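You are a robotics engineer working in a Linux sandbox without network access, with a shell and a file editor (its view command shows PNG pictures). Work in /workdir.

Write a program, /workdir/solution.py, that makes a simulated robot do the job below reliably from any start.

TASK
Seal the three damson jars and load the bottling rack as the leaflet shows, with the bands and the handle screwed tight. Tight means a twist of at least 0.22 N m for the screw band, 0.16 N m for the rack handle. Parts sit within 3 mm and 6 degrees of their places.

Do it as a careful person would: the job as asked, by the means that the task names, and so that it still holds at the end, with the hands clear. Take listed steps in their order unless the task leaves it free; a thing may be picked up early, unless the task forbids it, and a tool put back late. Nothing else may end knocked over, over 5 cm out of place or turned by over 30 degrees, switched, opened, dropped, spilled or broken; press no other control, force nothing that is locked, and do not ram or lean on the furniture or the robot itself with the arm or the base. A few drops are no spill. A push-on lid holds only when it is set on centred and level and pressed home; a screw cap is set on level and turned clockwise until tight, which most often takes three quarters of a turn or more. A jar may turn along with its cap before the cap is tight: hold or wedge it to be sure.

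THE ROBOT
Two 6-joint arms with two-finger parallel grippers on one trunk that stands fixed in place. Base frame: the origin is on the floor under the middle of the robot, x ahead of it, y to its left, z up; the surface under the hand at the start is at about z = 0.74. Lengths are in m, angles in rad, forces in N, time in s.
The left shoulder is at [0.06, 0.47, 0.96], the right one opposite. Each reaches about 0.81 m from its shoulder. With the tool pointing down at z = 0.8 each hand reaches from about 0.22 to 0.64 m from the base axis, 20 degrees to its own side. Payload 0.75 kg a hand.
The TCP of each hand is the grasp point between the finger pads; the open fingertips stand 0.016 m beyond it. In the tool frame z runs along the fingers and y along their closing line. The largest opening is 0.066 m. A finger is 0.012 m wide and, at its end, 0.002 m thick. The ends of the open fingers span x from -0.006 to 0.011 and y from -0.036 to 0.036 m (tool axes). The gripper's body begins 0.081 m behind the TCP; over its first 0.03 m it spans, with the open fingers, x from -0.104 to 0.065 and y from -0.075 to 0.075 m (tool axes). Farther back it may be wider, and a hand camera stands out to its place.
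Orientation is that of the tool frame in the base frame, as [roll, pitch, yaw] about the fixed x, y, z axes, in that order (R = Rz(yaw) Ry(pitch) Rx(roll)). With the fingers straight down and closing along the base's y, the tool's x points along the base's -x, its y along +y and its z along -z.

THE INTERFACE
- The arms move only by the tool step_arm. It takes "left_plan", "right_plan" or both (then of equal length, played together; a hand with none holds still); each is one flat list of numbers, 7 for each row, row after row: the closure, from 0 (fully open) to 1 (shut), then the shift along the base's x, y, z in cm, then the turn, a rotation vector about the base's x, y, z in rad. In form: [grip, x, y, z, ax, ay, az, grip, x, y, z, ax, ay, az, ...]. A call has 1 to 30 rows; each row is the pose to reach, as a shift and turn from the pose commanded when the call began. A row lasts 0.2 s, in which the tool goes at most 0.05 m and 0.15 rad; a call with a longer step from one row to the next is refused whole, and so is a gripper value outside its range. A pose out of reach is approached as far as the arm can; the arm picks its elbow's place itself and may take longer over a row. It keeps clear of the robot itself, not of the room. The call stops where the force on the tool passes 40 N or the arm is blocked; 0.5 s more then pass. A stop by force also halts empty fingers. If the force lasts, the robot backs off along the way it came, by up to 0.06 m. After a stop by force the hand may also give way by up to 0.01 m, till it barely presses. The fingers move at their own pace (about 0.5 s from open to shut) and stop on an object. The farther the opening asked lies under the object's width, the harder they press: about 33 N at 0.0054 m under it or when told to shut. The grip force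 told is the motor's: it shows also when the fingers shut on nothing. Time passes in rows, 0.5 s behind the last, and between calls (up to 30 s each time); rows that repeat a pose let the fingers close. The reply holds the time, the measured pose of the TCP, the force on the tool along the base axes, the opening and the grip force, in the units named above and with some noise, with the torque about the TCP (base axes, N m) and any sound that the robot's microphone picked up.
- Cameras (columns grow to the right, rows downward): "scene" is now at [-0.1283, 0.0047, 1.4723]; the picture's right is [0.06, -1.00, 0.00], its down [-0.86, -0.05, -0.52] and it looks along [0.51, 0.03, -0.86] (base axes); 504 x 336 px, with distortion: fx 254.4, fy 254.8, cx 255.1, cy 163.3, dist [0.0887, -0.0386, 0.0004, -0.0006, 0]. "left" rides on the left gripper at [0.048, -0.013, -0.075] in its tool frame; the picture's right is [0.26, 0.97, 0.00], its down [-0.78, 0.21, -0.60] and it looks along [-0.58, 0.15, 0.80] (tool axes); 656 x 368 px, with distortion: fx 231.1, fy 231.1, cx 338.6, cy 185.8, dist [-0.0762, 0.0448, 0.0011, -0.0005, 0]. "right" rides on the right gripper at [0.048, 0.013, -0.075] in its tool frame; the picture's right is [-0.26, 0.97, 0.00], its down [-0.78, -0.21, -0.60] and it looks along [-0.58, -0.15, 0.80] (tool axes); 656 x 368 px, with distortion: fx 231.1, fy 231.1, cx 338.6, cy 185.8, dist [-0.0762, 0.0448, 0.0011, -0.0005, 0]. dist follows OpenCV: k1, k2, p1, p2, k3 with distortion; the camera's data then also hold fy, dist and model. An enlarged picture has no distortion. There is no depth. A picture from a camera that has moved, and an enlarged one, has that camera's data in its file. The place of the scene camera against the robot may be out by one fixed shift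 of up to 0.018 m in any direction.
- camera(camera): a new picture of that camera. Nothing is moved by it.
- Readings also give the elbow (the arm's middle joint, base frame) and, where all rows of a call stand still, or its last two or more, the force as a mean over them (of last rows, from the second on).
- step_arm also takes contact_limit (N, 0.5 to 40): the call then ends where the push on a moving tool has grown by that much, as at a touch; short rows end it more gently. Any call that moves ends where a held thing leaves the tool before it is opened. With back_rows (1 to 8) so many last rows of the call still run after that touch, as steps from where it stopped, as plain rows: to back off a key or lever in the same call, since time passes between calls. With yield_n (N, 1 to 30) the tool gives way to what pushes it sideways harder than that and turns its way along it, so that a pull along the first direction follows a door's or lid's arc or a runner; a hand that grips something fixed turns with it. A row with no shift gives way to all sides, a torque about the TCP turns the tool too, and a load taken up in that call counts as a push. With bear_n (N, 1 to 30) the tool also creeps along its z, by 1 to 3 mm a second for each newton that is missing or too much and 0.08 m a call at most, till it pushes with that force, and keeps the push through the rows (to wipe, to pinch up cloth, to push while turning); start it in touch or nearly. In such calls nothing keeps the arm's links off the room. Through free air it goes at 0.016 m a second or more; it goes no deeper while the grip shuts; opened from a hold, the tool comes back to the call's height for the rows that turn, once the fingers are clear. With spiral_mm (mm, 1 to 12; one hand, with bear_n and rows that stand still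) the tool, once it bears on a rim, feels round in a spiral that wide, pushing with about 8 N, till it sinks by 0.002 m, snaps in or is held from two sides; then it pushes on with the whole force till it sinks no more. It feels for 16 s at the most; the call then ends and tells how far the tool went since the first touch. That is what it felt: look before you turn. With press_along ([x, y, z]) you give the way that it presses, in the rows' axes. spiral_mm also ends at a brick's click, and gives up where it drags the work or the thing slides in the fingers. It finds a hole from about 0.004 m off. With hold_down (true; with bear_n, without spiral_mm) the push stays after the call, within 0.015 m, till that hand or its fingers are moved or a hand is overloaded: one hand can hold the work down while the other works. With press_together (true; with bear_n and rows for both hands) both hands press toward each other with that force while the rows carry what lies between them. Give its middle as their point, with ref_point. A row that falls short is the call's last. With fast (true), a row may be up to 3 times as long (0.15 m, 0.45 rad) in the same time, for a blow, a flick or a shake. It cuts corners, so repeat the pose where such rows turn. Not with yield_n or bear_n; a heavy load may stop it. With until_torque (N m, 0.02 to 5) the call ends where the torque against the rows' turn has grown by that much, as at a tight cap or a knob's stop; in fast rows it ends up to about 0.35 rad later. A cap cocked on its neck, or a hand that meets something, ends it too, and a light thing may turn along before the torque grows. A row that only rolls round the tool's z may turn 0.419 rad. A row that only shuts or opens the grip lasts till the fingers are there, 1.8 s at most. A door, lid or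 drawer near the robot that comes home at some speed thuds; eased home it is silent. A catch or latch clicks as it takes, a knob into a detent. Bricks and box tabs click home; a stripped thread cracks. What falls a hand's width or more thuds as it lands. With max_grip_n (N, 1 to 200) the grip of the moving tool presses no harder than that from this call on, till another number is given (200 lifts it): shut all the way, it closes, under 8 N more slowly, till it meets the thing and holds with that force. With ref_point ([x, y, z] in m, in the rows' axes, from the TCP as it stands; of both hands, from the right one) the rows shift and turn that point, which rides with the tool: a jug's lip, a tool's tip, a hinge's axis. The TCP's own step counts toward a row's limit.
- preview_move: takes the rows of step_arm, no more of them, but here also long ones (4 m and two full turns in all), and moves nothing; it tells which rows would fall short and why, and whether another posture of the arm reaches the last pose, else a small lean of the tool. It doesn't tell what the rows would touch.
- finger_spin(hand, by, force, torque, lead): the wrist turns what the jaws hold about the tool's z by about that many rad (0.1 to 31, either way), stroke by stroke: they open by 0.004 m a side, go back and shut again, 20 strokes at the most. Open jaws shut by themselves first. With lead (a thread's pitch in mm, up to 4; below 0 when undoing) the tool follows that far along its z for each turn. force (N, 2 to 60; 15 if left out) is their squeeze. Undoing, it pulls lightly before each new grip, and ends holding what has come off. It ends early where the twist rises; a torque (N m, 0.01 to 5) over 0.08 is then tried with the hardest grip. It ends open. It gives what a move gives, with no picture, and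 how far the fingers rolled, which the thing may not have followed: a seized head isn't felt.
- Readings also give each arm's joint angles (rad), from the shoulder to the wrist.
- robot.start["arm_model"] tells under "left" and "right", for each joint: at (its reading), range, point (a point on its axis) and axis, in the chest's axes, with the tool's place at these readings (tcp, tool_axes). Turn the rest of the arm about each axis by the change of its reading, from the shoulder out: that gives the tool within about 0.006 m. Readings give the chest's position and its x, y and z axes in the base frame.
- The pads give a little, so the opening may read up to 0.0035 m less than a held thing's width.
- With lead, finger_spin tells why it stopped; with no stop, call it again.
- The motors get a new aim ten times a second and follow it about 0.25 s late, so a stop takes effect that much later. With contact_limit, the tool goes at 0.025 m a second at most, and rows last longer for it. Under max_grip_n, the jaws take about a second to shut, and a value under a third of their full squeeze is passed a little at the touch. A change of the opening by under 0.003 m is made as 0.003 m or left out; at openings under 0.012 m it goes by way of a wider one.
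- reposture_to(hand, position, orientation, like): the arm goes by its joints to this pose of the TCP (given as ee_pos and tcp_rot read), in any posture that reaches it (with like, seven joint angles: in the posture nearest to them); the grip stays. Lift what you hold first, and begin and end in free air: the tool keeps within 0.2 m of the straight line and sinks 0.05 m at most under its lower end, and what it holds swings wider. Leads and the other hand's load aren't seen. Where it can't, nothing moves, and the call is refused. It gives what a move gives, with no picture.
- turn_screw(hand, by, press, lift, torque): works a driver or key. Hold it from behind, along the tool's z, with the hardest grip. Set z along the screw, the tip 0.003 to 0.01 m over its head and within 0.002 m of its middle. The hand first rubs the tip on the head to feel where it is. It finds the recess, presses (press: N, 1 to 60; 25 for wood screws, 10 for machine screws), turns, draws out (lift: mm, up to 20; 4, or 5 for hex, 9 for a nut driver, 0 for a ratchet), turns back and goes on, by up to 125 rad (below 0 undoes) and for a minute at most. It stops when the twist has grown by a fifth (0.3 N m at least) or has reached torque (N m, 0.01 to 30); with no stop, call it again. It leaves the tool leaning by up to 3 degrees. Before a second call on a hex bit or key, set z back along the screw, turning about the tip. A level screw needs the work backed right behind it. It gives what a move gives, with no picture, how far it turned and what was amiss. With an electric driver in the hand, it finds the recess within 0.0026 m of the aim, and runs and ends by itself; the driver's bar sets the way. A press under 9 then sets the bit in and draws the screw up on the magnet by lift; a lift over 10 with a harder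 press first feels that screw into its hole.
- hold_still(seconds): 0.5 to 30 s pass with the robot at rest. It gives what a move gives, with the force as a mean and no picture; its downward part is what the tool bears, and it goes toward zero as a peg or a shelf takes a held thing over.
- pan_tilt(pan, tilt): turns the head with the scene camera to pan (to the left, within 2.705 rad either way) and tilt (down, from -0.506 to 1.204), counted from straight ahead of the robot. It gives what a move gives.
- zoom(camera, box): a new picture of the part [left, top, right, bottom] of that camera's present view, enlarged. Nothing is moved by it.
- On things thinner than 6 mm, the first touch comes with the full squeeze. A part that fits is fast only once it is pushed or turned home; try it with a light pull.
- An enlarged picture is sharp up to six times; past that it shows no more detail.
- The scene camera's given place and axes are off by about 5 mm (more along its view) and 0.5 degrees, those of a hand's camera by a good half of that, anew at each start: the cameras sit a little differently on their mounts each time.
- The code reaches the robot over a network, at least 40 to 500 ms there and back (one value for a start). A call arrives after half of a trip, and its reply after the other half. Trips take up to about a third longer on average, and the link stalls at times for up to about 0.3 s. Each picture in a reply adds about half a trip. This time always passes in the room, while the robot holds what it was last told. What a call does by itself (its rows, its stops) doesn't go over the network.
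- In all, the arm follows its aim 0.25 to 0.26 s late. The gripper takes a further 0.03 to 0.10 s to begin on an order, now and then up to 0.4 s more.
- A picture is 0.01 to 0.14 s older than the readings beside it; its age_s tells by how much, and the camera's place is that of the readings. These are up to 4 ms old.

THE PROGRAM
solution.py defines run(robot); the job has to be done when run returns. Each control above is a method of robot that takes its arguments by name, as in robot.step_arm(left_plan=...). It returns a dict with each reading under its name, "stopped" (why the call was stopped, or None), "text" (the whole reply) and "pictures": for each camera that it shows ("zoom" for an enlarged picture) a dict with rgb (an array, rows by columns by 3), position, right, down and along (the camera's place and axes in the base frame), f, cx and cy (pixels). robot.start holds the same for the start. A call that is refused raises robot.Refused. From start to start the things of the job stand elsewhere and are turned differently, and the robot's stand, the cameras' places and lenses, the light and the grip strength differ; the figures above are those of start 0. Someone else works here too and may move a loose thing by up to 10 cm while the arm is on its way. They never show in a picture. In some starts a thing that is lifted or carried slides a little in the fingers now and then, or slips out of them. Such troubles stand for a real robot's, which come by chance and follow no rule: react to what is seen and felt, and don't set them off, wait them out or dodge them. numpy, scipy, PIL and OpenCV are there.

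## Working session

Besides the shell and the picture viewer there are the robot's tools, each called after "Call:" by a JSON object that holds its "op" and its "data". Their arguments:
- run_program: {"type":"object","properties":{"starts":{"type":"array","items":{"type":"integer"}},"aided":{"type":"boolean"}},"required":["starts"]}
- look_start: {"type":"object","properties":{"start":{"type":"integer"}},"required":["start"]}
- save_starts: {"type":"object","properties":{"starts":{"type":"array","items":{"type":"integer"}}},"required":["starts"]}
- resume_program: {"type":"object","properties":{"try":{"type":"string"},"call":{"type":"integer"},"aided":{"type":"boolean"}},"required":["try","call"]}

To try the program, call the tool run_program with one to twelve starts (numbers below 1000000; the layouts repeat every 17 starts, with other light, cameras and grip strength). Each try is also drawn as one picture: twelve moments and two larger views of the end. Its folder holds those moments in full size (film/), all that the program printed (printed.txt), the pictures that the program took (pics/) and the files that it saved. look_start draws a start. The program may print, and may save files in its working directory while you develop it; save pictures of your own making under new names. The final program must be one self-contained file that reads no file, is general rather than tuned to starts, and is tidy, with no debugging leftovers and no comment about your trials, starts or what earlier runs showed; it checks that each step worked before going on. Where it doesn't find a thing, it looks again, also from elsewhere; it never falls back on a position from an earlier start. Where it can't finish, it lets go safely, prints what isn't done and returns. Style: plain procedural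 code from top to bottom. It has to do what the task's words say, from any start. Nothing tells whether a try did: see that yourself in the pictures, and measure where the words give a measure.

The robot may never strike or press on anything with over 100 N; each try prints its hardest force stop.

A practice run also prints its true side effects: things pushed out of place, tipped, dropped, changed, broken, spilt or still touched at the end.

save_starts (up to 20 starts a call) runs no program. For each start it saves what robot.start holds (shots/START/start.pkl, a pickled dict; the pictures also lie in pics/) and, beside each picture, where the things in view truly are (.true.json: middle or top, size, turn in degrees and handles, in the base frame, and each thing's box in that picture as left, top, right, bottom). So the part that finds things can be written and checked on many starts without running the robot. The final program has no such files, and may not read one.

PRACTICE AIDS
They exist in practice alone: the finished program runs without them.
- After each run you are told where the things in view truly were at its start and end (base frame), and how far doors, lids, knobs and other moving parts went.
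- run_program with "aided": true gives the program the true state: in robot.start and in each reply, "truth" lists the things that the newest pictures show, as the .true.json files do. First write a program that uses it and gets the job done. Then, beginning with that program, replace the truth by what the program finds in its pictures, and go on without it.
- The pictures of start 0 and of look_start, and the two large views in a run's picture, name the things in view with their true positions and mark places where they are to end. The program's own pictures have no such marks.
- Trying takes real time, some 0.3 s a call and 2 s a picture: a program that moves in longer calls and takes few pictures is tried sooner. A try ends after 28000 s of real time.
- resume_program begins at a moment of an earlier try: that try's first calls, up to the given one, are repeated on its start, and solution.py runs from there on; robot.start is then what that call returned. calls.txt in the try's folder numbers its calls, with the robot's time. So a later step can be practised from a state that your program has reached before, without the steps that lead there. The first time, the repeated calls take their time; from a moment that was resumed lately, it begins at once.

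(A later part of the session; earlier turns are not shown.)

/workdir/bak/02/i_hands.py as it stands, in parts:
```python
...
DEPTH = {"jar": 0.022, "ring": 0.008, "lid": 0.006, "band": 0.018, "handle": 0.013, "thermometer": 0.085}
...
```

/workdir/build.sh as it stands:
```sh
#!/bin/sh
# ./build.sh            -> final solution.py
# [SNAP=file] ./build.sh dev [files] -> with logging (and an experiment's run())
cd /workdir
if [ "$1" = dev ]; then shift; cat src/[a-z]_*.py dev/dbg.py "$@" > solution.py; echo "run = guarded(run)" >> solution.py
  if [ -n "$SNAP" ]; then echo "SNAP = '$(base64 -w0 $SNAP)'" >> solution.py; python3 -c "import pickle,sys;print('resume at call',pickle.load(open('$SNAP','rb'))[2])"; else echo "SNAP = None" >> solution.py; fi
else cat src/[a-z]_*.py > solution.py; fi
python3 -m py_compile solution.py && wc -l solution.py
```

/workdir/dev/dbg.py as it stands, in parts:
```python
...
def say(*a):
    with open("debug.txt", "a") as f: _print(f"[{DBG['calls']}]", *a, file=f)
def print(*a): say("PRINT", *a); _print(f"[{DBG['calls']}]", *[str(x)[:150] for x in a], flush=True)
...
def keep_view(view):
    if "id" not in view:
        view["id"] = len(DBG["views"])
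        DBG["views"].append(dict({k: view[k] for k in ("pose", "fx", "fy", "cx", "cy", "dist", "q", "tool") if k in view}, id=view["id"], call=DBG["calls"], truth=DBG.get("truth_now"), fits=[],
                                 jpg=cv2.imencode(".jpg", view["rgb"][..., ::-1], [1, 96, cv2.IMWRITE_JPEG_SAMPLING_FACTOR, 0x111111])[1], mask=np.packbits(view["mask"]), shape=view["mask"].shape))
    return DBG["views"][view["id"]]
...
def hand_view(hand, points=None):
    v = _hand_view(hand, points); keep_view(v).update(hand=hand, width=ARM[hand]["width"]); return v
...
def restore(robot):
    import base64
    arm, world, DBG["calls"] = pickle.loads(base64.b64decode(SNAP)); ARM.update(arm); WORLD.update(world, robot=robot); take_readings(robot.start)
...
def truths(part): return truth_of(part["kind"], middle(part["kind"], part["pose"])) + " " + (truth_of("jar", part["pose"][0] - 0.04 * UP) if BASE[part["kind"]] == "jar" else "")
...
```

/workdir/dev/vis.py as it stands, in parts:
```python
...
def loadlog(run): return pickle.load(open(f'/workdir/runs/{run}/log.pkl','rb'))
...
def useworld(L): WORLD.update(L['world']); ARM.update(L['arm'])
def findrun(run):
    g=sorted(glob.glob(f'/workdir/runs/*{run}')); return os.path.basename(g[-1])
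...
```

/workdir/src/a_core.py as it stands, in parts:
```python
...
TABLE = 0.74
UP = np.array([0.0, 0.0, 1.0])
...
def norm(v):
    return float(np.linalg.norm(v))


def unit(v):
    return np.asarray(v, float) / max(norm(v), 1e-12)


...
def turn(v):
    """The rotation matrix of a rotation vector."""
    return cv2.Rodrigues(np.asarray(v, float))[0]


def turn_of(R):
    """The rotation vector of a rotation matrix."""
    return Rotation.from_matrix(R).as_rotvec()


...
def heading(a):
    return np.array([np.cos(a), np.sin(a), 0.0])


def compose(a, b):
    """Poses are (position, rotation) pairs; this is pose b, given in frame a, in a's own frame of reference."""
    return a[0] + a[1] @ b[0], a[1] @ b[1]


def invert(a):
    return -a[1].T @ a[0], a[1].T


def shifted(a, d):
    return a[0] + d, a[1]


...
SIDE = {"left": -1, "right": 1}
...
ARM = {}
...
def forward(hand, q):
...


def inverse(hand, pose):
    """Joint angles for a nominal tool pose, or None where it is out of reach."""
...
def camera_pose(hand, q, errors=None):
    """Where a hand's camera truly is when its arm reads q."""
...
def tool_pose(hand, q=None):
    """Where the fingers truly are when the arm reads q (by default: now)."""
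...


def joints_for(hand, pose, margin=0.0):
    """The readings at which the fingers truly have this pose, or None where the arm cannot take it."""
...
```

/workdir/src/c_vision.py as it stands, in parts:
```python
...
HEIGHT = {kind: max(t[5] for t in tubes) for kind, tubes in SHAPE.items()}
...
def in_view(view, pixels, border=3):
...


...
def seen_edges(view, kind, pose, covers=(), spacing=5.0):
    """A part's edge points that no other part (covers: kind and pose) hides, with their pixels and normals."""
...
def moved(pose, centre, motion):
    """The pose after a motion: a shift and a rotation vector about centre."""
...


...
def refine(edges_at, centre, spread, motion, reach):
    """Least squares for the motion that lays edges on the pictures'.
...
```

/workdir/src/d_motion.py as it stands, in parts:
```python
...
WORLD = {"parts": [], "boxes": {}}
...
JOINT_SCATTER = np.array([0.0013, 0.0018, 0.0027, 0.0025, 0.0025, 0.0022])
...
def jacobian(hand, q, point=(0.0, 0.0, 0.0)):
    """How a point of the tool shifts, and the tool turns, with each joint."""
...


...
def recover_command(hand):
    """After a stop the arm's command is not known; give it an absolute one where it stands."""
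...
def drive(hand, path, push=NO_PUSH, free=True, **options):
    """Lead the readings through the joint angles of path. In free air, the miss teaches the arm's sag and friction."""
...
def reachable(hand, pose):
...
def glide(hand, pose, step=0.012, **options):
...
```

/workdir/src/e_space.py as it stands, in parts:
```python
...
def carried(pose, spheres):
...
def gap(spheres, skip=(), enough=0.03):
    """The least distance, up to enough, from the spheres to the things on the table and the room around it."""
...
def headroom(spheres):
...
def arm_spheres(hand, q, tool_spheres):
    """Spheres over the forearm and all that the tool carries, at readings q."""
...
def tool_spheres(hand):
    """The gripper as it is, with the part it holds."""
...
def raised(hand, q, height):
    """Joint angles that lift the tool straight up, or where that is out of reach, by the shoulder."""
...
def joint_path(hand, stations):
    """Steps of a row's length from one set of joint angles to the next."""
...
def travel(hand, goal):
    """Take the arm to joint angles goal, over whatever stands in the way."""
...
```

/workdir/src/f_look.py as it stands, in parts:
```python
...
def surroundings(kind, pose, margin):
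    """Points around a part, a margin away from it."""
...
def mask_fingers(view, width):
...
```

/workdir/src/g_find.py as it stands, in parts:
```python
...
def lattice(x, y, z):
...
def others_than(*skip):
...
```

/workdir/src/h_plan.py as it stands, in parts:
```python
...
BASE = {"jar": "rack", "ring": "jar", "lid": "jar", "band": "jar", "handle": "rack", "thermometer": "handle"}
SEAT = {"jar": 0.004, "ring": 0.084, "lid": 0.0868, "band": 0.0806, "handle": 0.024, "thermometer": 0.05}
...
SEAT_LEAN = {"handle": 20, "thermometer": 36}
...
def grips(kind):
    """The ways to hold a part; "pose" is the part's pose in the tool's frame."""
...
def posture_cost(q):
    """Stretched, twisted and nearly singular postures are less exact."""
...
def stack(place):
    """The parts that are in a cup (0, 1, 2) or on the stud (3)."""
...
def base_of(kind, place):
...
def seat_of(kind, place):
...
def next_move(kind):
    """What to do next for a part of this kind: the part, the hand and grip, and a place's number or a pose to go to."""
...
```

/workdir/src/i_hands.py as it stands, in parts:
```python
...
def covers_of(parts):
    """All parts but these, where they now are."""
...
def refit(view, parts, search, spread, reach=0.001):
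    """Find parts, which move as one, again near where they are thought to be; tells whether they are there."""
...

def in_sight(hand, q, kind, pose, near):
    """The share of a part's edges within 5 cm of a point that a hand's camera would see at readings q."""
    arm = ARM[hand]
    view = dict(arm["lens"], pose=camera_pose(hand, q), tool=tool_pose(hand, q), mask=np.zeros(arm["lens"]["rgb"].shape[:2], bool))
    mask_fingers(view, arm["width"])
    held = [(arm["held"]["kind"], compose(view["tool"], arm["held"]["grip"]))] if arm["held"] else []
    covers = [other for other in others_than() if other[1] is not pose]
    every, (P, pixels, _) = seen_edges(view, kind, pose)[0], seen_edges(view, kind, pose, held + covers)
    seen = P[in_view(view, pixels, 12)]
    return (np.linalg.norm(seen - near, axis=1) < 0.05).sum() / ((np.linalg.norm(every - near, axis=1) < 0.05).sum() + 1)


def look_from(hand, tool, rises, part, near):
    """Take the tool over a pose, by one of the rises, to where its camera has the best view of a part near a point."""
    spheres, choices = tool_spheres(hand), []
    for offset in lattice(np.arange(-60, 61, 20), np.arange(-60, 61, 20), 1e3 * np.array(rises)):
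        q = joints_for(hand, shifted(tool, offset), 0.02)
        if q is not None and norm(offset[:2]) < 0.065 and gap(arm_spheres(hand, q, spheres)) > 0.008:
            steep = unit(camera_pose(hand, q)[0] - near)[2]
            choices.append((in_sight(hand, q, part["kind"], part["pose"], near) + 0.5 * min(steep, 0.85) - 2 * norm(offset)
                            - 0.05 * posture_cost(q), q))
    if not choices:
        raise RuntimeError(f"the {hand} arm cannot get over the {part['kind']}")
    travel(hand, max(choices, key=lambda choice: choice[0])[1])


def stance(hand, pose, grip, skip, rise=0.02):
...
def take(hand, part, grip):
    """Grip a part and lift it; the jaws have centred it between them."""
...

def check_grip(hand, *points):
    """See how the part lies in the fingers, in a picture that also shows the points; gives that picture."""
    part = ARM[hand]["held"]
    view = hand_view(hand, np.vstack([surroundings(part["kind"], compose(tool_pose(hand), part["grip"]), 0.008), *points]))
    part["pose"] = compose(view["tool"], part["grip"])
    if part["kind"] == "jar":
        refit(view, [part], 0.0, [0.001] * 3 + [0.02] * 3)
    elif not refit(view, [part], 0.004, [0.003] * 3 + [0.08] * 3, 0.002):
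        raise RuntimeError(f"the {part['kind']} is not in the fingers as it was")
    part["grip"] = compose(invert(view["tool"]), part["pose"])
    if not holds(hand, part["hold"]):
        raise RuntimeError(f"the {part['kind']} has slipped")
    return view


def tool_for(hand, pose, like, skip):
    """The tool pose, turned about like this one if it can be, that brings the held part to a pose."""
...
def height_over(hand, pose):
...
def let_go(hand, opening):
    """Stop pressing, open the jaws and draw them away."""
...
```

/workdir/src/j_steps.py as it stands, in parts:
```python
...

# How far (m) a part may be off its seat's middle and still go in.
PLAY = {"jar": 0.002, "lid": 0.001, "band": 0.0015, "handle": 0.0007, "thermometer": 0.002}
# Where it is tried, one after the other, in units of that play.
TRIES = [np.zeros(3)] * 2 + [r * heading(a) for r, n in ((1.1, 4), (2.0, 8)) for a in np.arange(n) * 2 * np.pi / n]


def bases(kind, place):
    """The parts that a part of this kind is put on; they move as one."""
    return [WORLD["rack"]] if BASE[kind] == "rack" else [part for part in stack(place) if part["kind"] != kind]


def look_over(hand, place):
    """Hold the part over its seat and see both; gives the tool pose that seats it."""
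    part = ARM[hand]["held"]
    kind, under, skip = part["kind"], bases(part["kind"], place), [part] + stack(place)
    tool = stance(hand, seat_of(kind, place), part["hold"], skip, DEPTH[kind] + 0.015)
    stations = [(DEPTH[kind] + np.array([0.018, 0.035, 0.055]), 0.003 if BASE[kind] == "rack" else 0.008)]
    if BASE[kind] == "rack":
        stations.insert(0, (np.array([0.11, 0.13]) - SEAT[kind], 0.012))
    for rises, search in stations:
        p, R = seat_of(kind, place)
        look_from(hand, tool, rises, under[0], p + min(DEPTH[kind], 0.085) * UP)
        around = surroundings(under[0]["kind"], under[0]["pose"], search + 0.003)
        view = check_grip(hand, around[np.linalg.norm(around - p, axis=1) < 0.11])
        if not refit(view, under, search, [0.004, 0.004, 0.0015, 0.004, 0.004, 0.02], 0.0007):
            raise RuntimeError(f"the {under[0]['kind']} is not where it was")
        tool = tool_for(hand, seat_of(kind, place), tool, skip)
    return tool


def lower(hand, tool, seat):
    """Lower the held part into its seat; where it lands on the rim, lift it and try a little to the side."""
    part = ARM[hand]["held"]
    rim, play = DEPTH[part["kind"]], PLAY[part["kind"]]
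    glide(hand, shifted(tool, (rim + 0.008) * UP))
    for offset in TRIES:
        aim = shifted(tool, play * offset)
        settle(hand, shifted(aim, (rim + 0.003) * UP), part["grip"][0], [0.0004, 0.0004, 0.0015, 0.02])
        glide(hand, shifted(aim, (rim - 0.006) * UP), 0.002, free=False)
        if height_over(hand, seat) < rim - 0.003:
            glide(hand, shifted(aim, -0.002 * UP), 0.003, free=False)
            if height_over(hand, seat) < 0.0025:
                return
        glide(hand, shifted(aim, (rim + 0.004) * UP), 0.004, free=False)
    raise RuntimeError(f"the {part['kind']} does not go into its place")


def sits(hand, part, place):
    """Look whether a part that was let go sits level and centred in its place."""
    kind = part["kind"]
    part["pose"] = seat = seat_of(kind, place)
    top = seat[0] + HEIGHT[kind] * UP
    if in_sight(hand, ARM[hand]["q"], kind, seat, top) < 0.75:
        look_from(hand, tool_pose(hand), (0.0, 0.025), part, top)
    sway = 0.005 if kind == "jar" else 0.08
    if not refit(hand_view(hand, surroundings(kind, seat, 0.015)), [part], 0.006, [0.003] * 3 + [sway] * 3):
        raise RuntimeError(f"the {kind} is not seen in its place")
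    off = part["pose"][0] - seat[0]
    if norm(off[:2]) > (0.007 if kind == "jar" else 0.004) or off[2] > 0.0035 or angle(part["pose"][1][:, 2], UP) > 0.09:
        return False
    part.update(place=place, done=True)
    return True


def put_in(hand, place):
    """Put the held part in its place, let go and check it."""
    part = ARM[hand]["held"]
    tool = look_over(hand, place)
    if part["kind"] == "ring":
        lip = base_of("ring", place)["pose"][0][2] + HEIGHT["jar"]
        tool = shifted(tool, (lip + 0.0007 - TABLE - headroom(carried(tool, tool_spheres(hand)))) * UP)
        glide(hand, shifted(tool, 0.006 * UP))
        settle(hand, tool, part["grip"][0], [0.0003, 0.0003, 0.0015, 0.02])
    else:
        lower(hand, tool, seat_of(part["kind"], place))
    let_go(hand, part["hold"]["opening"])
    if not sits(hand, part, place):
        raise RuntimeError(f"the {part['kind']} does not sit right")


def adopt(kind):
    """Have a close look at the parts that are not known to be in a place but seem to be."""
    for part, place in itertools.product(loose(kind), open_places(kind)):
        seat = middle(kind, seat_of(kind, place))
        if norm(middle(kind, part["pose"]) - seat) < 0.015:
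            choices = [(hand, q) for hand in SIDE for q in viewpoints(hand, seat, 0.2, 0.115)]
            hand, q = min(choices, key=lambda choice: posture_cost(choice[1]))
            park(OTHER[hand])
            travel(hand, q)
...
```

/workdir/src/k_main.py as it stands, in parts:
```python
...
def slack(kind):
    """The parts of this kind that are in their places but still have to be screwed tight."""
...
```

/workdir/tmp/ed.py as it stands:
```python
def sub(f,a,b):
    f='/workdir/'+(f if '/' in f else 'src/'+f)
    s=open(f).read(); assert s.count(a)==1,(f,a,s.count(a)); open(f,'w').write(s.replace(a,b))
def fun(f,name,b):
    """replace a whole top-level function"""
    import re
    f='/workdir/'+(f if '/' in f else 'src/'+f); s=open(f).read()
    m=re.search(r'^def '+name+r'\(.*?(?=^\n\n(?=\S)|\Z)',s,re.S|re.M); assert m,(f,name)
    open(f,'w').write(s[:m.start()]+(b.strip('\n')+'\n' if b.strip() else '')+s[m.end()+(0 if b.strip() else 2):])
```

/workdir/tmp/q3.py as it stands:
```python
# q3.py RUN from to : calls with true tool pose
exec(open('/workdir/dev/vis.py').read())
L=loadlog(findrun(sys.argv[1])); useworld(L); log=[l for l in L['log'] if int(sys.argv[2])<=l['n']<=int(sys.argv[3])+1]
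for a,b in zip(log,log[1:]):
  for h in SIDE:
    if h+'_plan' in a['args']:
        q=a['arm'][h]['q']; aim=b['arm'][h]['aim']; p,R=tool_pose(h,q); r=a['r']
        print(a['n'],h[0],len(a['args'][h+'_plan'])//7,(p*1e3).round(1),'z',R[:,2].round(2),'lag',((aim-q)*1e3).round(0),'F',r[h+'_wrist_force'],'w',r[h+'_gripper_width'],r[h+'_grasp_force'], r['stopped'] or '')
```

View /workdir/tmp/a.png

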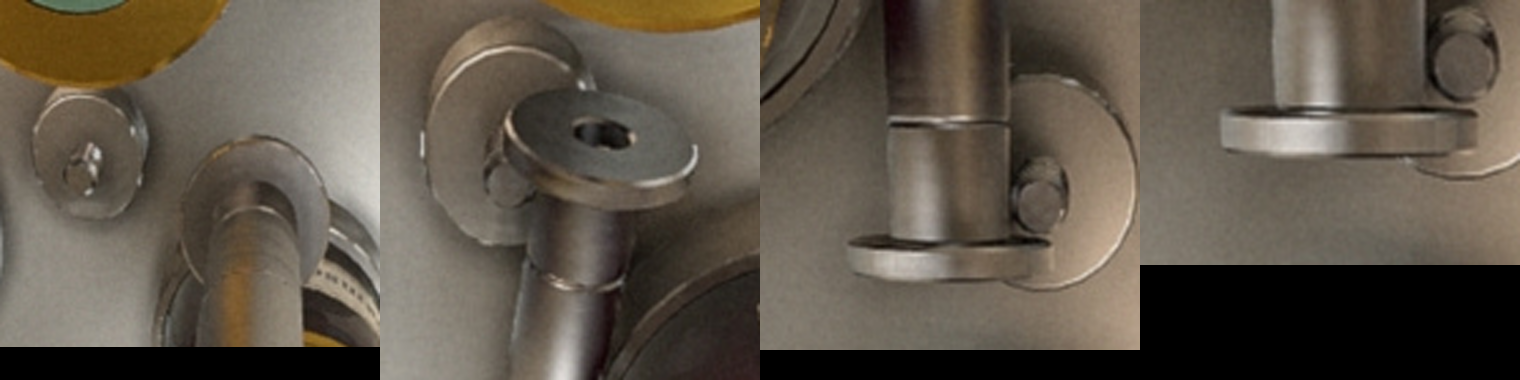

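```bash
cd /workdir && python3 - <<'E'
exec(open('/workdir/tmp/ed.py').read())
fun('d_motion.py','settle','''
def settle(hand, pose, point, slack, tries=6, up=UP):
    """Bring a point of the tool to within slack (m along x, y and up, and rad) of its place in pose.

    Every joint that moves adds its own scatter, so each try moves those that give it the best chance.
    """
    goal, scale = pose[0] + pose[1] @ point, np.diag(1 / np.r_[slack, slack[3], 3 * slack[3]])
    scale[:2, 2] = -up[:2] / slack[:2]
    for attempt in range(tries + 1):
        q, now = ARM[hand]["q"], tool_pose(hand)
        miss = scale @ np.r_[goal - now[0] - now[1] @ point, turn_of(pose[1] @ now[1].T)]
        if norm(miss) < 1 + 0.7 * attempt / tries or attempt == tries:
            return norm(miss)
        J, choices = scale @ jacobian(hand, q, point), []
        for pick in range(1, 64):
            used = np.array([pick >> j & 1 for j in range(6)], bool)
            step = np.zeros(6)
            step[used] = np.linalg.solve(J[:, used].T @ J[:, used] + 100 * np.eye(used.sum()), J[:, used].T @ miss)
            rest, spread = miss - J @ step, (J * used * JOINT_SCATTER ** 2) @ J.T + 0.3 * np.eye(6)
            choices.append((rest @ np.linalg.solve(spread, rest) + np.linalg.slogdet(spread)[1], step))
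        drive(hand, [q + min(choices, key=lambda choice: choice[0])[1]])
''')
fun('i_hands.py','in_sight','''
def in_sight(hand, q, kind, pose, near, reach=0.05):
    """The share of a part's edges within reach of a point that a hand's camera would see at readings q."""
    arm = ARM[hand]
    view = dict(arm["lens"], pose=camera_pose(hand, q), tool=tool_pose(hand, q), mask=np.zeros(arm["lens"]["rgb"].shape[:2], bool))
    mask_fingers(view, arm["width"])
    held = [(arm["held"]["kind"], compose(view["tool"], arm["held"]["grip"]))] if arm["held"] else []
    covers = [other for other in others_than() if other[1] is not pose]
    every, (P, pixels, _) = seen_edges(view, kind, pose)[0], seen_edges(view, kind, pose, held + covers)
    seen = P[in_view(view, pixels, 12)]
    return (np.linalg.norm(seen - near, axis=1) < reach).sum() / ((np.linalg.norm(every - near, axis=1) < reach).sum() + 1)
''')
fun('i_hands.py','look_from','''
def look_from(hand, tool, rises, part, near, reach=0.05):
    """Take the tool over a pose, by one of the rises, to where its camera has the best view of a part near a point."""
    spheres, choices, steps = tool_spheres(hand), [], np.linspace(-1.2e3, 1.2e3, 7) * reach
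    for offset in lattice(steps, steps, 1e3 * np.array(rises)):
        q = joints_for(hand, shifted(tool, offset), 0.02)
        if q is not None and norm(offset[:2]) < 1.3 * reach and gap(arm_spheres(hand, q, spheres)) > 0.008:
            steep = unit(camera_pose(hand, q)[0] - near)[2]
            choices.append((in_sight(hand, q, part["kind"], part["pose"], near, reach) + 0.5 * min(steep, 0.85)
                            - 0.1 * norm(offset) / reach - 0.05 * posture_cost(q), q))
    if not choices:
        raise RuntimeError(f"the {hand} arm cannot get over the {part['kind']}")
    travel(hand, max(choices, key=lambda choice: choice[0])[1])
''')
s=open('src/j_steps.py').read()
a=s.index('# How far (m) a part may be off'); b=s.index('def bases')
s=s[:a]+'''# How far (m) a part may be off its seat's middle and still go in.
PLAY = {"jar": 0.002, "lid": 0.001, "band": 0.0012, "handle": 0.0004, "thermometer": 0.001}
# Where it is tried, one after the other, in units of that play.
TRIES = [np.zeros(3)] * 2 + [r * heading(a) for r, n in ((1.1, 4), (2.0, 8)) for a in np.arange(n) * 2 * np.pi / n]


'''+s[b:]
open('src/j_steps.py','w').write(s)
fun('j_steps.py','look_over','''
def look_over(hand, place, tool, rises, search, reach=0.05):
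    """Hold the part over its seat, by one of the rises, and see both; gives the tool pose that seats it."""
    part = ARM[hand]["held"]
    kind, under = part["kind"], bases(part["kind"], place)
    rim = seat_of(kind, place)[0] + DEPTH[kind] * UP
    look_from(hand, tool, rises, under[0], rim, reach)
    around = surroundings(under[0]["kind"], under[0]["pose"], search + 0.003)
    view = check_grip(hand, around[np.linalg.norm(around - rim, axis=1) < 0.1])
    found = refit(view, under, search, [0.004, 0.004, 0.0015, 0.004, 0.004, 0.02], 0.0007)
    if found and kind in SEAT_LEAN:
        ends = np.array([rim, part["pose"][0]])[:, None] + lattice([-18, 18], [-18, 18], [-14, 10])
        view = hand_view(hand, ends.reshape(-1, 3))
        refit(view, under, 0.0, [0.001, 0.001, 0.0002, 0.0005, 0.0005, 0.002], 0.0005)
        see_grip(view, [0.0001] * 3 + [0.01] * 3)
    if not found:
        raise RuntimeError(f"the {under[0]['kind']} is not where it was")
    return tool_for(hand, seat_of(kind, place), tool, [part] + stack(place))
''')
fun('j_steps.py','lower','''
def lower(hand, tool, seat):
    """Lower the held part into its seat; tells whether it went in, and lifts it again where it has not.

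    It passes the rim by the shoulder alone, whose scatter does not take it off its way.
    """
    arm = ARM[hand]
    foot, rim, play = arm["held"]["grip"][0], DEPTH[arm["held"]["kind"]], PLAY[arm["held"]["kind"]]
    travel(hand, reachable(hand, shifted(tool, (rim + 0.008) * UP)))
    way = jacobian(hand, arm["q"], foot)[:3, 1]
    settle(hand, shifted(tool, rim * UP + 0.004 * way / way[2]), foot, [play / 3, play / 3, 0.002, 0.02], 20, way / way[2])
    for goal in (rim + 0.0005, rim - 0.003, rim - 0.0045):
        drive(hand, [arm["q"] + np.eye(6)[1] * min(0.0, goal - height_over(hand, seat)) / way[2]], free=False)
    if height_over(hand, seat) < rim - 0.0025:
        glide(hand, shifted(tool, -0.002 * UP), 0.003, free=False)
        if height_over(hand, seat) < 0.0025:
            return True
    glide(hand, shifted(tool, (rim + 0.008) * UP), 0.004, free=False)
    return False
''')
fun('j_steps.py','put_in','''
def put_in(hand, place):
    """Put the held part in its place, let go and check it."""
    part = ARM[hand]["held"]
    kind = part["kind"]
    tool = stance(hand, seat_of(kind, place), part["hold"], [part] + stack(place), DEPTH[kind] + 0.015)
    if BASE[kind] == "rack":
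        tool = look_over(hand, place, tool, np.array([0.11, 0.13]) - SEAT[kind], 0.012)
    for offset in TRIES:
        if kind in SEAT_LEAN:
            tool = look_over(hand, place, tool, DEPTH[kind] + np.array([0.01, 0.02]), 0.004, 0.018)
        else:
            tool = look_over(hand, place, tool, DEPTH[kind] + np.array([0.018, 0.035, 0.055]), 0.008)
        if kind == "ring":
            hold_over_lip(hand, tool, place)
            break
        if lower(hand, shifted(tool, PLAY[kind] * offset), seat_of(kind, place)):
            break
    else:
        raise RuntimeError(f"the {kind} does not go into its place")
    let_go(hand, part["hold"]["opening"])
    if not sits(hand, part, place):
        raise RuntimeError(f"the {kind} does not sit right")
''')
sub('j_steps.py','def sits(','''def hold_over_lip(hand, tool, place):
    """A ring is let go just over its jar's lip, since the finger inside it cannot follow it down."""
    lip = base_of("ring", place)["pose"][0][2] + HEIGHT["jar"]
    tool = shifted(tool, (lip + 0.0007 - TABLE - headroom(carried(tool, tool_spheres(hand)))) * UP)
    glide(hand, shifted(tool, 0.006 * UP))
    settle(hand, tool, ARM[hand]["held"]["grip"][0], [0.0003, 0.0003, 0.0015, 0.02], 12)


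def sits(''')
sub('i_hands.py','def check_grip(','''def see_foot(view):
    """Learn from a close picture of a long part's foot how it has swung between the fingers."""
    part = ARM[view["hand"]]["held"]
    kind, pose, covers = part["kind"], compose(view["tool"], part["grip"]), covers_of([part])
    pad = view["tool"][0] + view["tool"][1] @ part["hold"]["pad"]
    fit = refine(lambda motion: [(view, None) + seen_edges(view, kind, moved(pose, pad, motion), covers)],
                 pad, [0.0001] * 3 + [0.01] * 3, np.zeros(6), 0.0008)
    part["grip"] = compose(invert(view["tool"]), moved(pose, pad, fit["motion"]))


def check_grip(''')
sub('j_steps.py','see_grip(view, [0.0001] * 3 + [0.01] * 3)','see_foot(view)')
E
cat > dev/t11.py <<'E'
def peek(hand, tag):
    part = ARM[hand]["held"]; g = part["grip"]; seat = seat_of(part["kind"], 3)
    v = hand_view(hand, seat[0] + DEPTH[part["kind"]] * UP + lattice([-30, 30], [-30, 30], [-14, 20])); 
    for i in range(2): see_foot(v)
    pose = compose(v["tool"], part["grip"]); keep_view(v)["fits"].append(dict(parts=[(part["kind"], pose)], now=[(part["kind"], pose), ("rack", WORLD["rack"]["pose"])], covers=[(part["kind"], pose)], fit={"good": 0}))
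    say(f"PEEK {tag} v{v['id']} foot", np.round((pose[0] - seat[0]) * 1e3, 2).tolist(), "swung", (pose[0] - compose(v["tool"], g)[0]) * 1e3, truths(part)); part["grip"] = g
def run(robot):
    restore(robot)
    part, (hand, number), goal = next_move("handle"); take(hand, part, grips("handle")[number]); arm = ARM[hand]; kind = "handle"; place = 3
    tool = stance(hand, seat_of(kind, place), part["hold"], [part], DEPTH[kind] + 0.015)
    tool = look_over(hand, place, tool, np.array([0.11, 0.13]) - SEAT[kind], 0.012)
    for ox, oy in ((0, 0), (0, 0), (0.5, 0), (-0.5, 0), (0, 0.5), (0, -0.5), (1, 0), (-1, 0), (0, 1), (0, -1)):
        tool = look_over(hand, place, tool, DEPTH[kind] + np.array([0.01, 0.02]), 0.004, 0.018); seat = seat_of(kind, place)
        aim = shifted(tool, (ox * unit(tool[1][:, 0] * [1, 1, 0]) + oy * tool[1][:, 1]) / 1e3); foot, rim, play = part["grip"][0], 0.01, 0.0004
        say("TRY", ox, oy, "seat", np.round(seat[0] * 1e3, 2).tolist(), "foot", np.round(foot * 1e3, 2).tolist())
        travel(hand, reachable(hand, shifted(aim, (rim + 0.008) * UP)))
        way = jacobian(hand, arm["q"], foot)[:3, 1]
        settle(hand, shifted(aim, rim * UP + 0.004 * way / way[2]), foot, [play / 3, play / 3, 0.002, 0.02], 20, way / way[2])
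        peek(hand, "hover")
        for goal in (rim + 0.0005, rim - 0.003, rim - 0.0045):
            drive(hand, [arm["q"] + np.eye(6)[1] * min(0.0, goal - height_over(hand, seat)) / way[2]], free=False)
        if height_over(hand, seat) < rim - 0.0025:
            glide(hand, shifted(tool, -0.006 * UP), 0.003, free=False); height_over(hand, seat)
        peek(hand, "down")
        glide(hand, shifted(tool, (rim + 0.008) * UP), 0.004, free=False)
E
SNAP=runs/030_start85/snap_698.pkl ./build.sh dev dev/t11.py
```

```text
resume at call 698
2263 solution.py
```

Call:
{"op": "resume_program", "data": {"try": "030_start85", "call": 698, "aided": true}}

```text
start 85: the program ran to its end; ended at 1330 s after 15 calls; force stops 0; side effects: rack handle is still touched; picture: runs/031_start85/film.png
truly, at the start (base frame, m): bottling rack middle [0.381, 0.033, 0.757], turned -87.0 degrees; damson jar middle [0.3, 0.225, 0.786], turned -71.0 degrees; rubber ring middle [0.44, -0.219, 0.759], turned -88.0 degrees; glass lid middle [0.327, -0.197, 0.745], turned 22.0 degrees; damson jar middle [0.549, -0.091, 0.786], turned -31.0 degrees; rubber ring middle [0.444, -0.304, 0.759], turned -88.0 degrees; glass lid middle [0.308, -0.326, 0.745], turned -114.0 degrees; damson jar middle [0.463, 0.206, 0.786], turned 41.0 degrees; rubber ring middle [0.446, -0.389, 0.759], turned -88.0 degrees; glass lid middle [0.637, -0.36, 0.745], turned 142.0 degrees; bottling thermometer middle [0.285, -0.191, 0.757], turned 74.0 degrees; screw band middle [0.449, 0.353, 0.751], turned -97.0 degrees; screw band middle [0.578, 0.274, 0.751], turned 77.0 degrees; screw band middle [0.578, 0.089, 0.751], turned -175.0 degrees; rack handle middle [0.362, -0.271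, 0.756], turned 177.0 degrees; ring rest middle [0.443, -0.304, 0.749], turned -88.0 degrees
truly, at the end (base frame, m): bottling rack middle [0.381, 0.034, 0.757], turned -88.0 degrees; damson jar middle [0.347, 0.09, 0.79], turned 106.0 degrees; glass lid middle [0.447, 0.037, 0.836], turned 103.0 degrees; damson jar middle [0.351, -0.024, 0.79], turned -140.0 degrees; glass lid middle [0.351, -0.023, 0.836], turned 1.0 degrees; damson jar middle [0.446, 0.038, 0.79], turned -163.0 degrees; glass lid middle [0.347, 0.09, 0.836], turned -14.0 degrees; bottling thermometer middle [0.473, -0.122, 0.753], turned -93.0 degrees; screw band middle [0.347, 0.09, 0.831], turned -46.0 degrees; screw band middle [0.351, -0.024, 0.831], turned 154.0 degrees; screw band middle [0.446, 0.037, 0.831], turned -131.0 degrees; rack handle middle [0.401, 0.036, 0.909], turned 105.0 degrees; peg block middle [0.535, -0.25, 0.775], turned -90.0 degrees; leaflet middle [0.76, 0.129, 0.873], turned -89.0 degrees; ring rest middle [0.443, -0.304, 0.749], turned -88.0 degrees
[713] CRASH RuntimeError('the handle is not in the fingers as it was') ['run:2173', 'run:2249', 'look_over:1852', 'check_grip:1787']
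[713] done jjjBBBlllrrr t None real 94 cpu 3 pictures 5
```

```bash
cd /workdir && cut -c1-210 runs/031_start85/debug.txt; python3 tmp/v5.py 031_start85 2,3,4 520
```

```text
[698] snap 698
[698] PLAN handle [325, -240, 809] tilt 0 right lean 12 w 0.034 -> 3
[701]   fit v0 handle good 0.75 n 216 motion [-10.2   5.4  -1.6   5.9  -0.2  -0. ] at [ 314.8 -234.4  807. ]
[703]   fit v1 handle good 0.70 n 243 motion [ 0.3  0.8  0.9  7.6  1.4 -0.1] at [ 315.  -233.6  807.9]
[707] gripped handle [315, -234, 808] tilt 0 err [0.6, 1.1, -0.1] t0 width 0.0333 force 33.5 off [ 0.4 -0.1 -0.6] moved [-0.4  0.3  0.1]
[710]   fit v2 handle good 0.70 n 161 motion [-0.1  0.6 -2.2 -8.2 15.5  0.1] at [321.6  52.9 918.6]
[710]   fit v2 rack good 0.80 n 242 motion [-0.5  2.   0.1  2.2 -5.  -7.9] at [379.7  33.8 757.3]
[711]   fit v3 rack good 0.74 n 426 motion [-0.2 -0.   0.1 -0.  -0.1  0.5] at [379.5  33.8 757.4]
[713]   fit v4 handle good 0.42 n 168 motion [  4.1   0.4  -0.3  12.4 -11.9  -0.2] at [403.1  34.9 888.5]
[713] PRINT CRASH RuntimeError('the handle is not in the fingers as it was') ['run:2173', 'run:2249', 'look_over:1852', 'check_grip:1787']
[713] snap end
[713] PRINT done jjjBBBlllrrr t None real 94 cpu 3 pictures 5
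```

View /workdir/tmp/a.png

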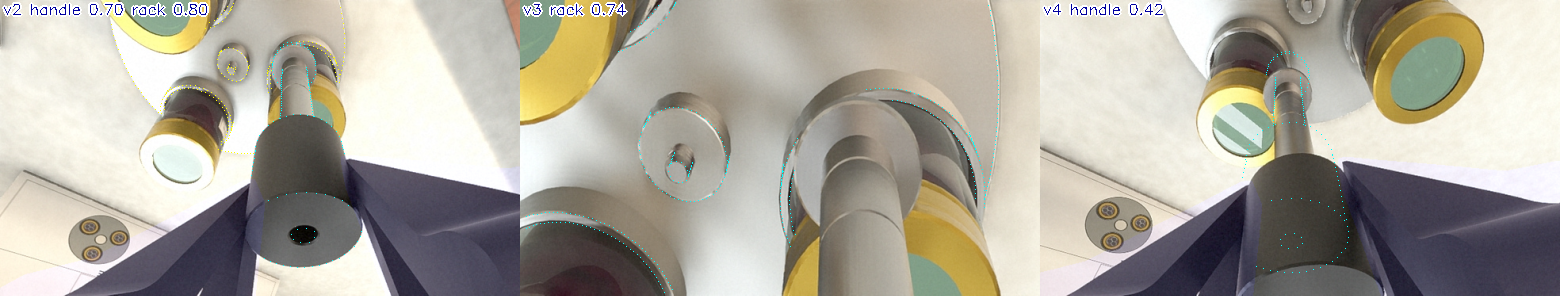

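```bash
cd /workdir && cat > tmp/z2.py <<'E'
exec(open('/workdir/dev/vis.py').read())
L=loadlog(findrun(sys.argv[1])); useworld(L); log={l['n']:l for l in L['log']}; n=int(sys.argv[2]); l=log[n]
h=[h for h in SIDE if h+'_plan' in l['args']][0]; rows=np.array(l['args'][h+'_plan']).reshape(-1,7); p0,R0=forward(h,l['arm'][h]['aim']); lag=l['arm'][h]['q']-l['arm'][h]['aim']
S=tool_spheres(h)
for r in rows:
    q=inverse(h,(p0+r[1:4]/100,turn(r[4:])@R0))+lag; t=tool_pose(h,q); print((t[0]*1e3).round(),'foot',(compose(t,ARM[h]['held']['grip'])[0]*1e3).round(),'gap %.1f'%(1e3*gap(arm_spheres(h,q,S))))
E
python3 tmp/z2.py 031_start85 712
```

```text
[397.  31. 963.] foot [405.  42. 836.] gap -0.6
[396.  31. 978.] foot [406.  44. 851.] gap 9.3
[396.  30. 989.] foot [407.  46. 863.] gap 20.6
[ 396.   30. 1001.] foot [408.  47. 875.] gap 30.0
[ 395.   29. 1013.] foot [409.  49. 887.] gap 30.0
[ 395.   28. 1024.] foot [410.  50. 899.] gap 30.0
[ 394.   27. 1036.] foot [410.  51. 911.] gap 30.0
[ 393.   26. 1047.] foot [411.  51. 923.] gap 30.0
[ 392.   25. 1058.] foot [411.  52. 935.] gap 30.0
[ 417.   13. 1056.] foot [440.  43. 934.] gap 30.0
[ 440.    1. 1057.] foot [468.  33. 937.] gap 30.0
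[ 463.  -13. 1058.] foot [495.  21. 939.] gap 30.0
[ 465.  -10. 1029.] foot [494.  20. 909.] gap 30.0
[ 467.   -8. 1001.] foot [492.  17. 878.] gap 30.0
[468.  -8. 974.] foot [489.  14. 850.] gap 9.7
[468.  -8. 947.] foot [485.  10. 822.] gap 6.0
[467.  -9. 920.] foot [481.   5. 794.] gap 5.6
[466. -11. 893.] foot [476.  -1. 766.] gap 0.6
[463. -13. 866.] foot [470.  -8. 739.] gap -1.9
[463. -13. 866.] foot [470.  -8. 739.] gap -1.9
[464. -10. 885.] foot [473.  -2. 757.] gap -0.1
```

```bash
cd /workdir && sed -i "s/lag=l\['arm'\]\[h\]\['q'\]-/lag=log[n-1]['arm'][h]['q']-/" tmp/z2.py && python3 tmp/z2.py 031_start85 712 | tail -11; python3 tmp/q3.py 031_start85 708 713; python3 - <<'E'
exec(open('/workdir/dev/vis.py').read())
L=loadlog('031_start85')
for p in L['world']['parts']: print(p['kind'],p.get('place'),p['pose'][0]*1e3,p['pose'][1][:,2])
E
```

```text
[ 365.   26. 1083.] foot [383.  54. 959.] gap 30.0
[ 389.   17. 1083.] foot [411.  48. 961.] gap 30.0
[ 392.   21. 1055.] foot [410.  47. 932.] gap 30.0
[ 394.   24. 1028.] foot [409.  45. 903.] gap 30.0
[ 395.   26. 1001.] foot [407.  43. 875.] gap 30.0
[396.  27. 975.] foot [405.  39. 848.] gap 6.5
[396.  27. 949.] foot [402.  34. 822.] gap -0.8
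[396.  26. 923.] foot [398.  29. 795.] gap 4.5
[395.  24. 897.] foot [394.  22. 769.] gap 2.5
[395.  24. 897.] foot [394.  22. 769.] gap 2.5
[394.  26. 915.] foot [396.  27. 787.] gap 7.3
708 r 9 [ 315.9 -233.6  905.9] z [ 0.14  0.15 -0.98] lag [  2. -20.  -1.  -4.  -7.   9.] F [0.6, 0.3, -0.7] w 0.0333 32.8 
709 r 17 [320.9  52.2 978.8] z [ 0.11  0.18 -0.98] lag [ -1. -33.   5.  -0. -12.  -1.] F [1.0, 0.5, -0.9] w 0.033 33.0 
712 r 21 [395.7  30.3 948.7] z [ 0.15  0.24 -0.96] lag [-1. 19. 13. -5. -4.  8.] F [-5.6, -6.4, 11.6] w 0.0324 32.5 
rack None [379.61  33.72 740.39] [-0.  0.  1.]
jar 0 [345.89  92.11 745.99] [-0.01 -0.01  1.  ]
jar 2 [445.3   38.29 744.42] [-0.01 -0.01  1.  ]
jar 1 [351.6 -24.3 743.4] [-0.02  0.    1.  ]
handle None [401.79  38.33 821.41] [-0.04 -0.06  1.  ]
band 1 [349.15 -25.58 818.11] [ 0. -0.  1.]
band 0 [342.73  89.89 818.82] [-0.01 -0.02  1.  ]
band 2 [443.99  36.29 819.11] [-0.01 -0.01  1.  ]
lid 1 [349.66 -23.51 830.91] [-0.01 -0.    1.  ]
lid 0 [345.34  92.4  832.31] [-0.01 -0.01  1.  ]
lid 2 [445.34  38.2  831.43] [-0.01 -0.    1.  ]
ring 0 [344.92  91.62 829.57] [ 0.   -0.01  1.  ]
ring 2 [443.51  38.27 828.31] [-0.01 -0.    1.  ]
ring 1 [349.29 -24.66 828.18] [-0.    0.01  1.  ]
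thermometer None [ 520.77 -122.86  742.82] [-0.98  0.02  0.2 ]
```

```bash
cd /workdir && python3 - <<'E'
exec(open('/workdir/tmp/ed.py').read())
fun('e_space.py','travel','''
def climb(hand, q, level):
    """Joint angles from q straight up, step by step, till the tool is at this level over the table."""
    way = [q]
    while tool_pose(hand, way[-1])[0][2] < TABLE + level and len(way) < 16:
        way.append(raised(hand, way[-1], 0.025))
    return way


def travel(hand, goal):
    """Take the arm to joint angles goal, over whatever stands in the way."""
    if ARM[hand]["lost"]:
        recover_command(hand)
    start, spheres, best = ARM[hand]["q"], tool_spheres(hand), (-np.inf, None)

    def room(q):
        around = arm_spheres(hand, q, spheres)
        return min(gap(around), headroom(around))

    ends = [(tool_pose(hand, q)[0], min(room(q), 0.02) - 0.002) for q in (start, goal)]
    for level in (0.0, 0.06, 0.1, 0.14, 0.18, 0.22, 0.26, 0.3, 0.34):
        up, down = climb(hand, start, level), climb(hand, goal, level)[::-1]
        path = joint_path(hand, up + up[1:][-1:] + down[:-1][:1] + down)
        rooms = np.array([room(q) for q in path])
        needs = [min([0.02] + [need + 0.3 * norm((tool_pose(hand, q)[0] - p)[:2]) for p, need in ends]) for q in path]
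        spare = (rooms - needs).min()
        if spare > best[0] and rooms.min() > min(ends[0][1], ends[1][1], 0.006) - 0.003:
            best = spare, path
        if spare >= 0:
            break
    if best[1] is None:
        raise RuntimeError(f"no free way for the {hand} arm")
    drive(hand, best[1])
''')
sub('i_hands.py','''        if q is not None and norm(offset[:2]) < 1.3 * reach and gap(arm_spheres(hand, q, spheres)) > 0.008:
''','''        room = gap(arm_spheres(hand, q, spheres), (), 0.016) if q is not None and norm(offset[:2]) < 1.3 * reach else 0
        if room > 0.008:
''')
sub('i_hands.py','- 0.05 * posture_cost(q), q))','- 0.05 * posture_cost(q) + 15 * room, q))')
sub('j_steps.py','''    if found and kind in SEAT_LEAN:
''','''    if found and kind in SEAT_LEAN and reach < 0.05:
''')
E
SNAP=runs/030_start85/snap_698.pkl ./build.sh dev dev/t11.py
```

```text
resume at call 698
2271 solution.py
```

Call:
{"op": "resume_program", "data": {"try": "030_start85", "call": 698, "aided": true}}

```text
start 85: the program ran to its end; ended at 1643 s after 261 calls; force stops 0; side effects: rack handle is still touched; picture: runs/032_start85/film.png
truly, at the start (base frame, m): bottling rack middle [0.381, 0.033, 0.757], turned -87.0 degrees; damson jar middle [0.3, 0.225, 0.786], turned -71.0 degrees; rubber ring middle [0.44, -0.219, 0.759], turned -88.0 degrees; glass lid middle [0.327, -0.197, 0.745], turned 22.0 degrees; damson jar middle [0.549, -0.091, 0.786], turned -31.0 degrees; rubber ring middle [0.444, -0.304, 0.759], turned -88.0 degrees; glass lid middle [0.308, -0.326, 0.745], turned -114.0 degrees; damson jar middle [0.463, 0.206, 0.786], turned 41.0 degrees; rubber ring middle [0.446, -0.389, 0.759], turned -88.0 degrees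; glass lid middle [0.637, -0.36, 0.745], turned 142.0 degrees; bottling thermometer middle [0.285, -0.191, 0.757], turned 74.0 degrees; screw band middle [0.449, 0.353, 0.751], turned -97.0 degrees; screw band middle [0.578, 0.274, 0.751], turned 77.0 degrees; screw band middle [0.578, 0.089, 0.751], turned -175.0 degrees; rack handle middle [0.362, -0.271, 0.756], turned 177.0 degrees; ring rest middle [0.443, -0.304, 0.749], turned -88.0 degrees
truly, at the end (base frame, m): bottling rack middle [0.379, 0.032, 0.757], turned -88.0 degrees; damson jar middle [0.345, 0.088, 0.79], turned 105.0 degrees; glass lid middle [0.446, 0.035, 0.836], turned 103.0 degrees; damson jar middle [0.349, -0.026, 0.79], turned -140.0 degrees; glass lid middle [0.35, -0.025, 0.836], turned 0.0 degrees; damson jar middle [0.445, 0.035, 0.79], turned -163.0 degrees; glass lid middle [0.346, 0.088, 0.836], turned -15.0 degrees; bottling thermometer middle [0.473, -0.122, 0.753], turned -93.0 degrees; screw band middle [0.345, 0.088, 0.831], turned -46.0 degrees; screw band middle [0.349, -0.026, 0.831], turned 154.0 degrees; screw band middle [0.445, 0.035, 0.831], turned -131.0 degrees; rack handle middle [0.379, 0.031, 0.847], turned 121.0 degrees; peg block middle [0.535, -0.25, 0.775], turned -90.0 degrees; ring rest middle [0.443, -0.304, 0.749], turned -88.0 degrees; leaflet middle [0.76, 0.129, 0.873], turned -89.0 degrees
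[959] done jjjBBBlllrrr t 1642.8 real 533 cpu 10 pictures 43
```

```bash
cd /workdir && cut -c1-170 runs/032_start85/debug.txt | grep -v "  fit" | head -90
```

```text
[698] snap 698
[698] PLAN handle [325, -240, 809] tilt 0 right lean 12 w 0.034 -> 3
[706] gripped handle [315, -234, 807] tilt 1 err [-0.3, 2.1, -0.5] t1 width 0.0333 force 33.3 off [ 1.3 -0.2  0.3] moved [ 0.1 -0.1 -0. ]
[712] TRY 0 0 seat [379.22, 33.05, 765.89] foot [26.3, 1.36, 122.76]
[733]   settled 6.7 [-1.1 -1.1 -2.5]
[734] PEEK hover v5 foot [0.04, -0.65, 11.19] swung [ 0.1 -0.3  0.1] handle:[381, 34, 843] y119 t1 
[734]   over [-0.  -0.3 11.1]
[735]   over [-0.6 -1.  10.4]
[736]   over [-0.  -1.3 11.9]
[737]   over [-0.6 -2.2 10.7]
[738] PEEK down v6 foot [-0.53, -2.58, 10.89] swung [-0.3  0.1  0.1] handle:[381, 32, 842] y119 t1 
[742] TRY 0 0 seat [379.17, 33.07, 765.62] foot [26.55, 1.61, 122.69]
[763]   settled 5.8 [1.3 1.3 4.2]
[764] PEEK hover v9 foot [2.13, 1.69, 17.87] swung [ 0.1 -0.2  0.1] handle:[383, 36, 849] y118 t0 
[764]   over [ 2.   1.9 17.8]
[765]   over [ 0.2 -0.8 10.5]
[766]   over [-0.3 -1.8 10.7]
[767]   over [-0.5 -2.1 10.4]
[768] PEEK down v10 foot [0.01, -3.05, 10.6] swung [ 0.  -0.7  0.1] handle:[382, 33, 842] y118 t1 
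[772] TRY 0.5 0 seat [379.06, 33.22, 765.83] foot [27.14, 1.15, 122.34]
[793]   settled 1.8 [ 0.1 -0.  -0.6]
[794] PEEK hover v13 foot [0.43, 0.3, 13.21] swung [-0.1  0.3  0. ] handle:[382, 35, 844] y117 t0 
[794]   over [ 0.5  0.  13.2]
[795]   over [-0.2 -0.4 11.5]
[796]   over [-0.9 -1.1  9.1]
[797]   over [-1.9 -2.4  5.5]
[798]   over [-0.2  1.1  0.3]
[799] PEEK down v14 foot [0.02, -0.85, 0.07] swung [-0.3 -1.4  0.1] handle:[381, 34, 831] y120 t0 
[803] TRY -0.5 0 seat [379.2, 32.98, 765.75] foot [28.09, 1.25, 122.25]
[818]   settled 0.7 [-0.  -0.1 -0.2]
[819] PEEK hover v17 foot [1.49, 1.18, 13.53] swung [0.4 0.1 0.1] handle:[382, 36, 845] y122 t1 
[819]   over [ 1.1  1.1 13.5]
[820]   over [ 0.5  0.3 11.4]
[821]   over [-1.  -0.8  8.1]
[822]   over [-1.1 -0.8  8. ]
[823] PEEK down v18 foot [-1.07, -1.55, 6.9] swung [-0.2 -0.4  0.1] handle:[380, 34, 838] y122 t1 
[827] TRY 0 0.5 seat [378.62, 32.8, 766.04] foot [27.54, 1.24, 122.49]
[833]   settled 0.6 [-0.  -0.  -0.3]
[834] PEEK hover v21 foot [1.38, 0.68, 13.6] swung [ 0.6 -0.1  0. ] handle:[381, 35, 845] y121 t1 
[834]   over [ 0.8  0.7 13.6]
[835]   over [-0.3  0.5 10.8]
[836]   over [-0.6 -0.2 10.9]
[837]   over [-1.4 -2.1  9.3]
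[838] PEEK down v22 foot [-1.84, -2.49, 9.24] swung [-0.6 -0.1  0.1] handle:[379, 33, 841] y121 t0 
[842] TRY 0 -0.5 seat [378.54, 32.78, 766.52] foot [26.01, 0.74, 122.84]
[845]   settled 0.4 [0.1 0.  0.2]
[846] PEEK hover v25 foot [1.06, 0.33, 14.26] swung [-0.4  0.1  0. ] handle:[381, 34, 846] y120 t0 
[846]   over [ 1.4  0.2 14.2]
[847]   over [ 0.9  0.2 16.4]
[848]   over [-0.9 -1.9  8.8]
[849]   over [-1.2 -2.4  7.1]
[850]   over [ 0.3  0.1 -0.6]
[851] PEEK down v26 foot [-0.22, -0.92, -0.48] swung [-0.9 -0.2  0.2] handle:[380, 33, 831] y120 t0 
[855] TRY 1 0 seat [378.5, 32.25, 765.58] foot [26.1, 1.68, 122.96]
[868]   settled 0.9 [ 0.1 -0.  -0.1]
[869] PEEK hover v29 foot [1.21, -0.46, 13.96] swung [ 0.6 -0.1  0.1] handle:[381, 34, 845] y122 t1 
[869]   over [ 0.6 -0.3 13.9]
[870]   over [ 1.  -0.9 11.9]
[871]   over [ 0.3 -1.8 10.8]
[872]   over [ 0.8 -0.8 10.4]
[873] PEEK down v30 foot [0.99, -2.64, 10.5] swung [ 0.  -1.2  0.1] handle:[381, 33, 842] y122 t1 
[877] TRY -1 0 seat [378.52, 32.03, 765.85] foot [27.33, 1.23, 122.6]
[898]   settled 2.0 [ 0.  -0.1 -0.9]
[899] PEEK hover v33 foot [1.3, 1.45, 13.2] swung [-0.1  0.   0.1] handle:[382, 35, 844] y121 t0 
[899]   over [ 1.4  1.4 13.1]
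[900]   over [ 0.3  0.8 10.3]
[901]   over [ 1.1  0.8 13.3]
[902]   over [ 1.   0.4 11.9]
[903] PEEK down v34 foot [1.8, -0.04, 12.32] swung [0.3 0.1 0.1] handle:[382, 34, 844] y121 t1 
[907] TRY 0 1 seat [378.23, 31.9, 765.63] foot [27.32, 1.07, 122.62]
[928]   settled 4.5 [-0.4  0.5  0.5]
[929] PEEK hover v37 foot [-0.11, 1.83, 14.24] swung [0.1 0.4 0. ] handle:[380, 35, 846] y121 t0 
[929]   over [-0.2  1.4 14.2]
[930]   over [-0.9  0.5 12.1]
[931]   over [-1.7 -1.8  6. ]
[932]   over [-2.  -2.7  4.4]
[933]   over [-0.3 -0.   0.5]
[934] PEEK down v38 foot [-0.49, -1.49, 0.31] swung [-0.6 -0.7  0.2] handle:[379, 32, 831] y121 t0 
[938] TRY 0 -1 seat [377.76, 31.06, 765.8] foot [28.16, 1.42, 122.63]
[953]   settled 1.4 [ 0.1 -0.   0.5]
[954] PEEK hover v41 foot [2.57, -0.34, 14.21] swung [0.5 0.  0. ] handle:[381, 32, 846] y122 t0 
[954]   over [ 2.1 -0.4 14.2]
[955]   over [ 0.9 -1.5 11. ]
[956]   over [ 0.4 -2.5 10.2]
[957]   over [ 1.6 -0.3 10.1]
[958] PEEK down v42 foot [0.45, -1.96, 10.15] swung [-1.1 -1.3  0. ] handle:[381, 31, 842] y121 t1 
[959] snap end
[959] PRINT done jjjBBBlllrrr t 1642.8 real 533 cpu 10 pictures 43
```

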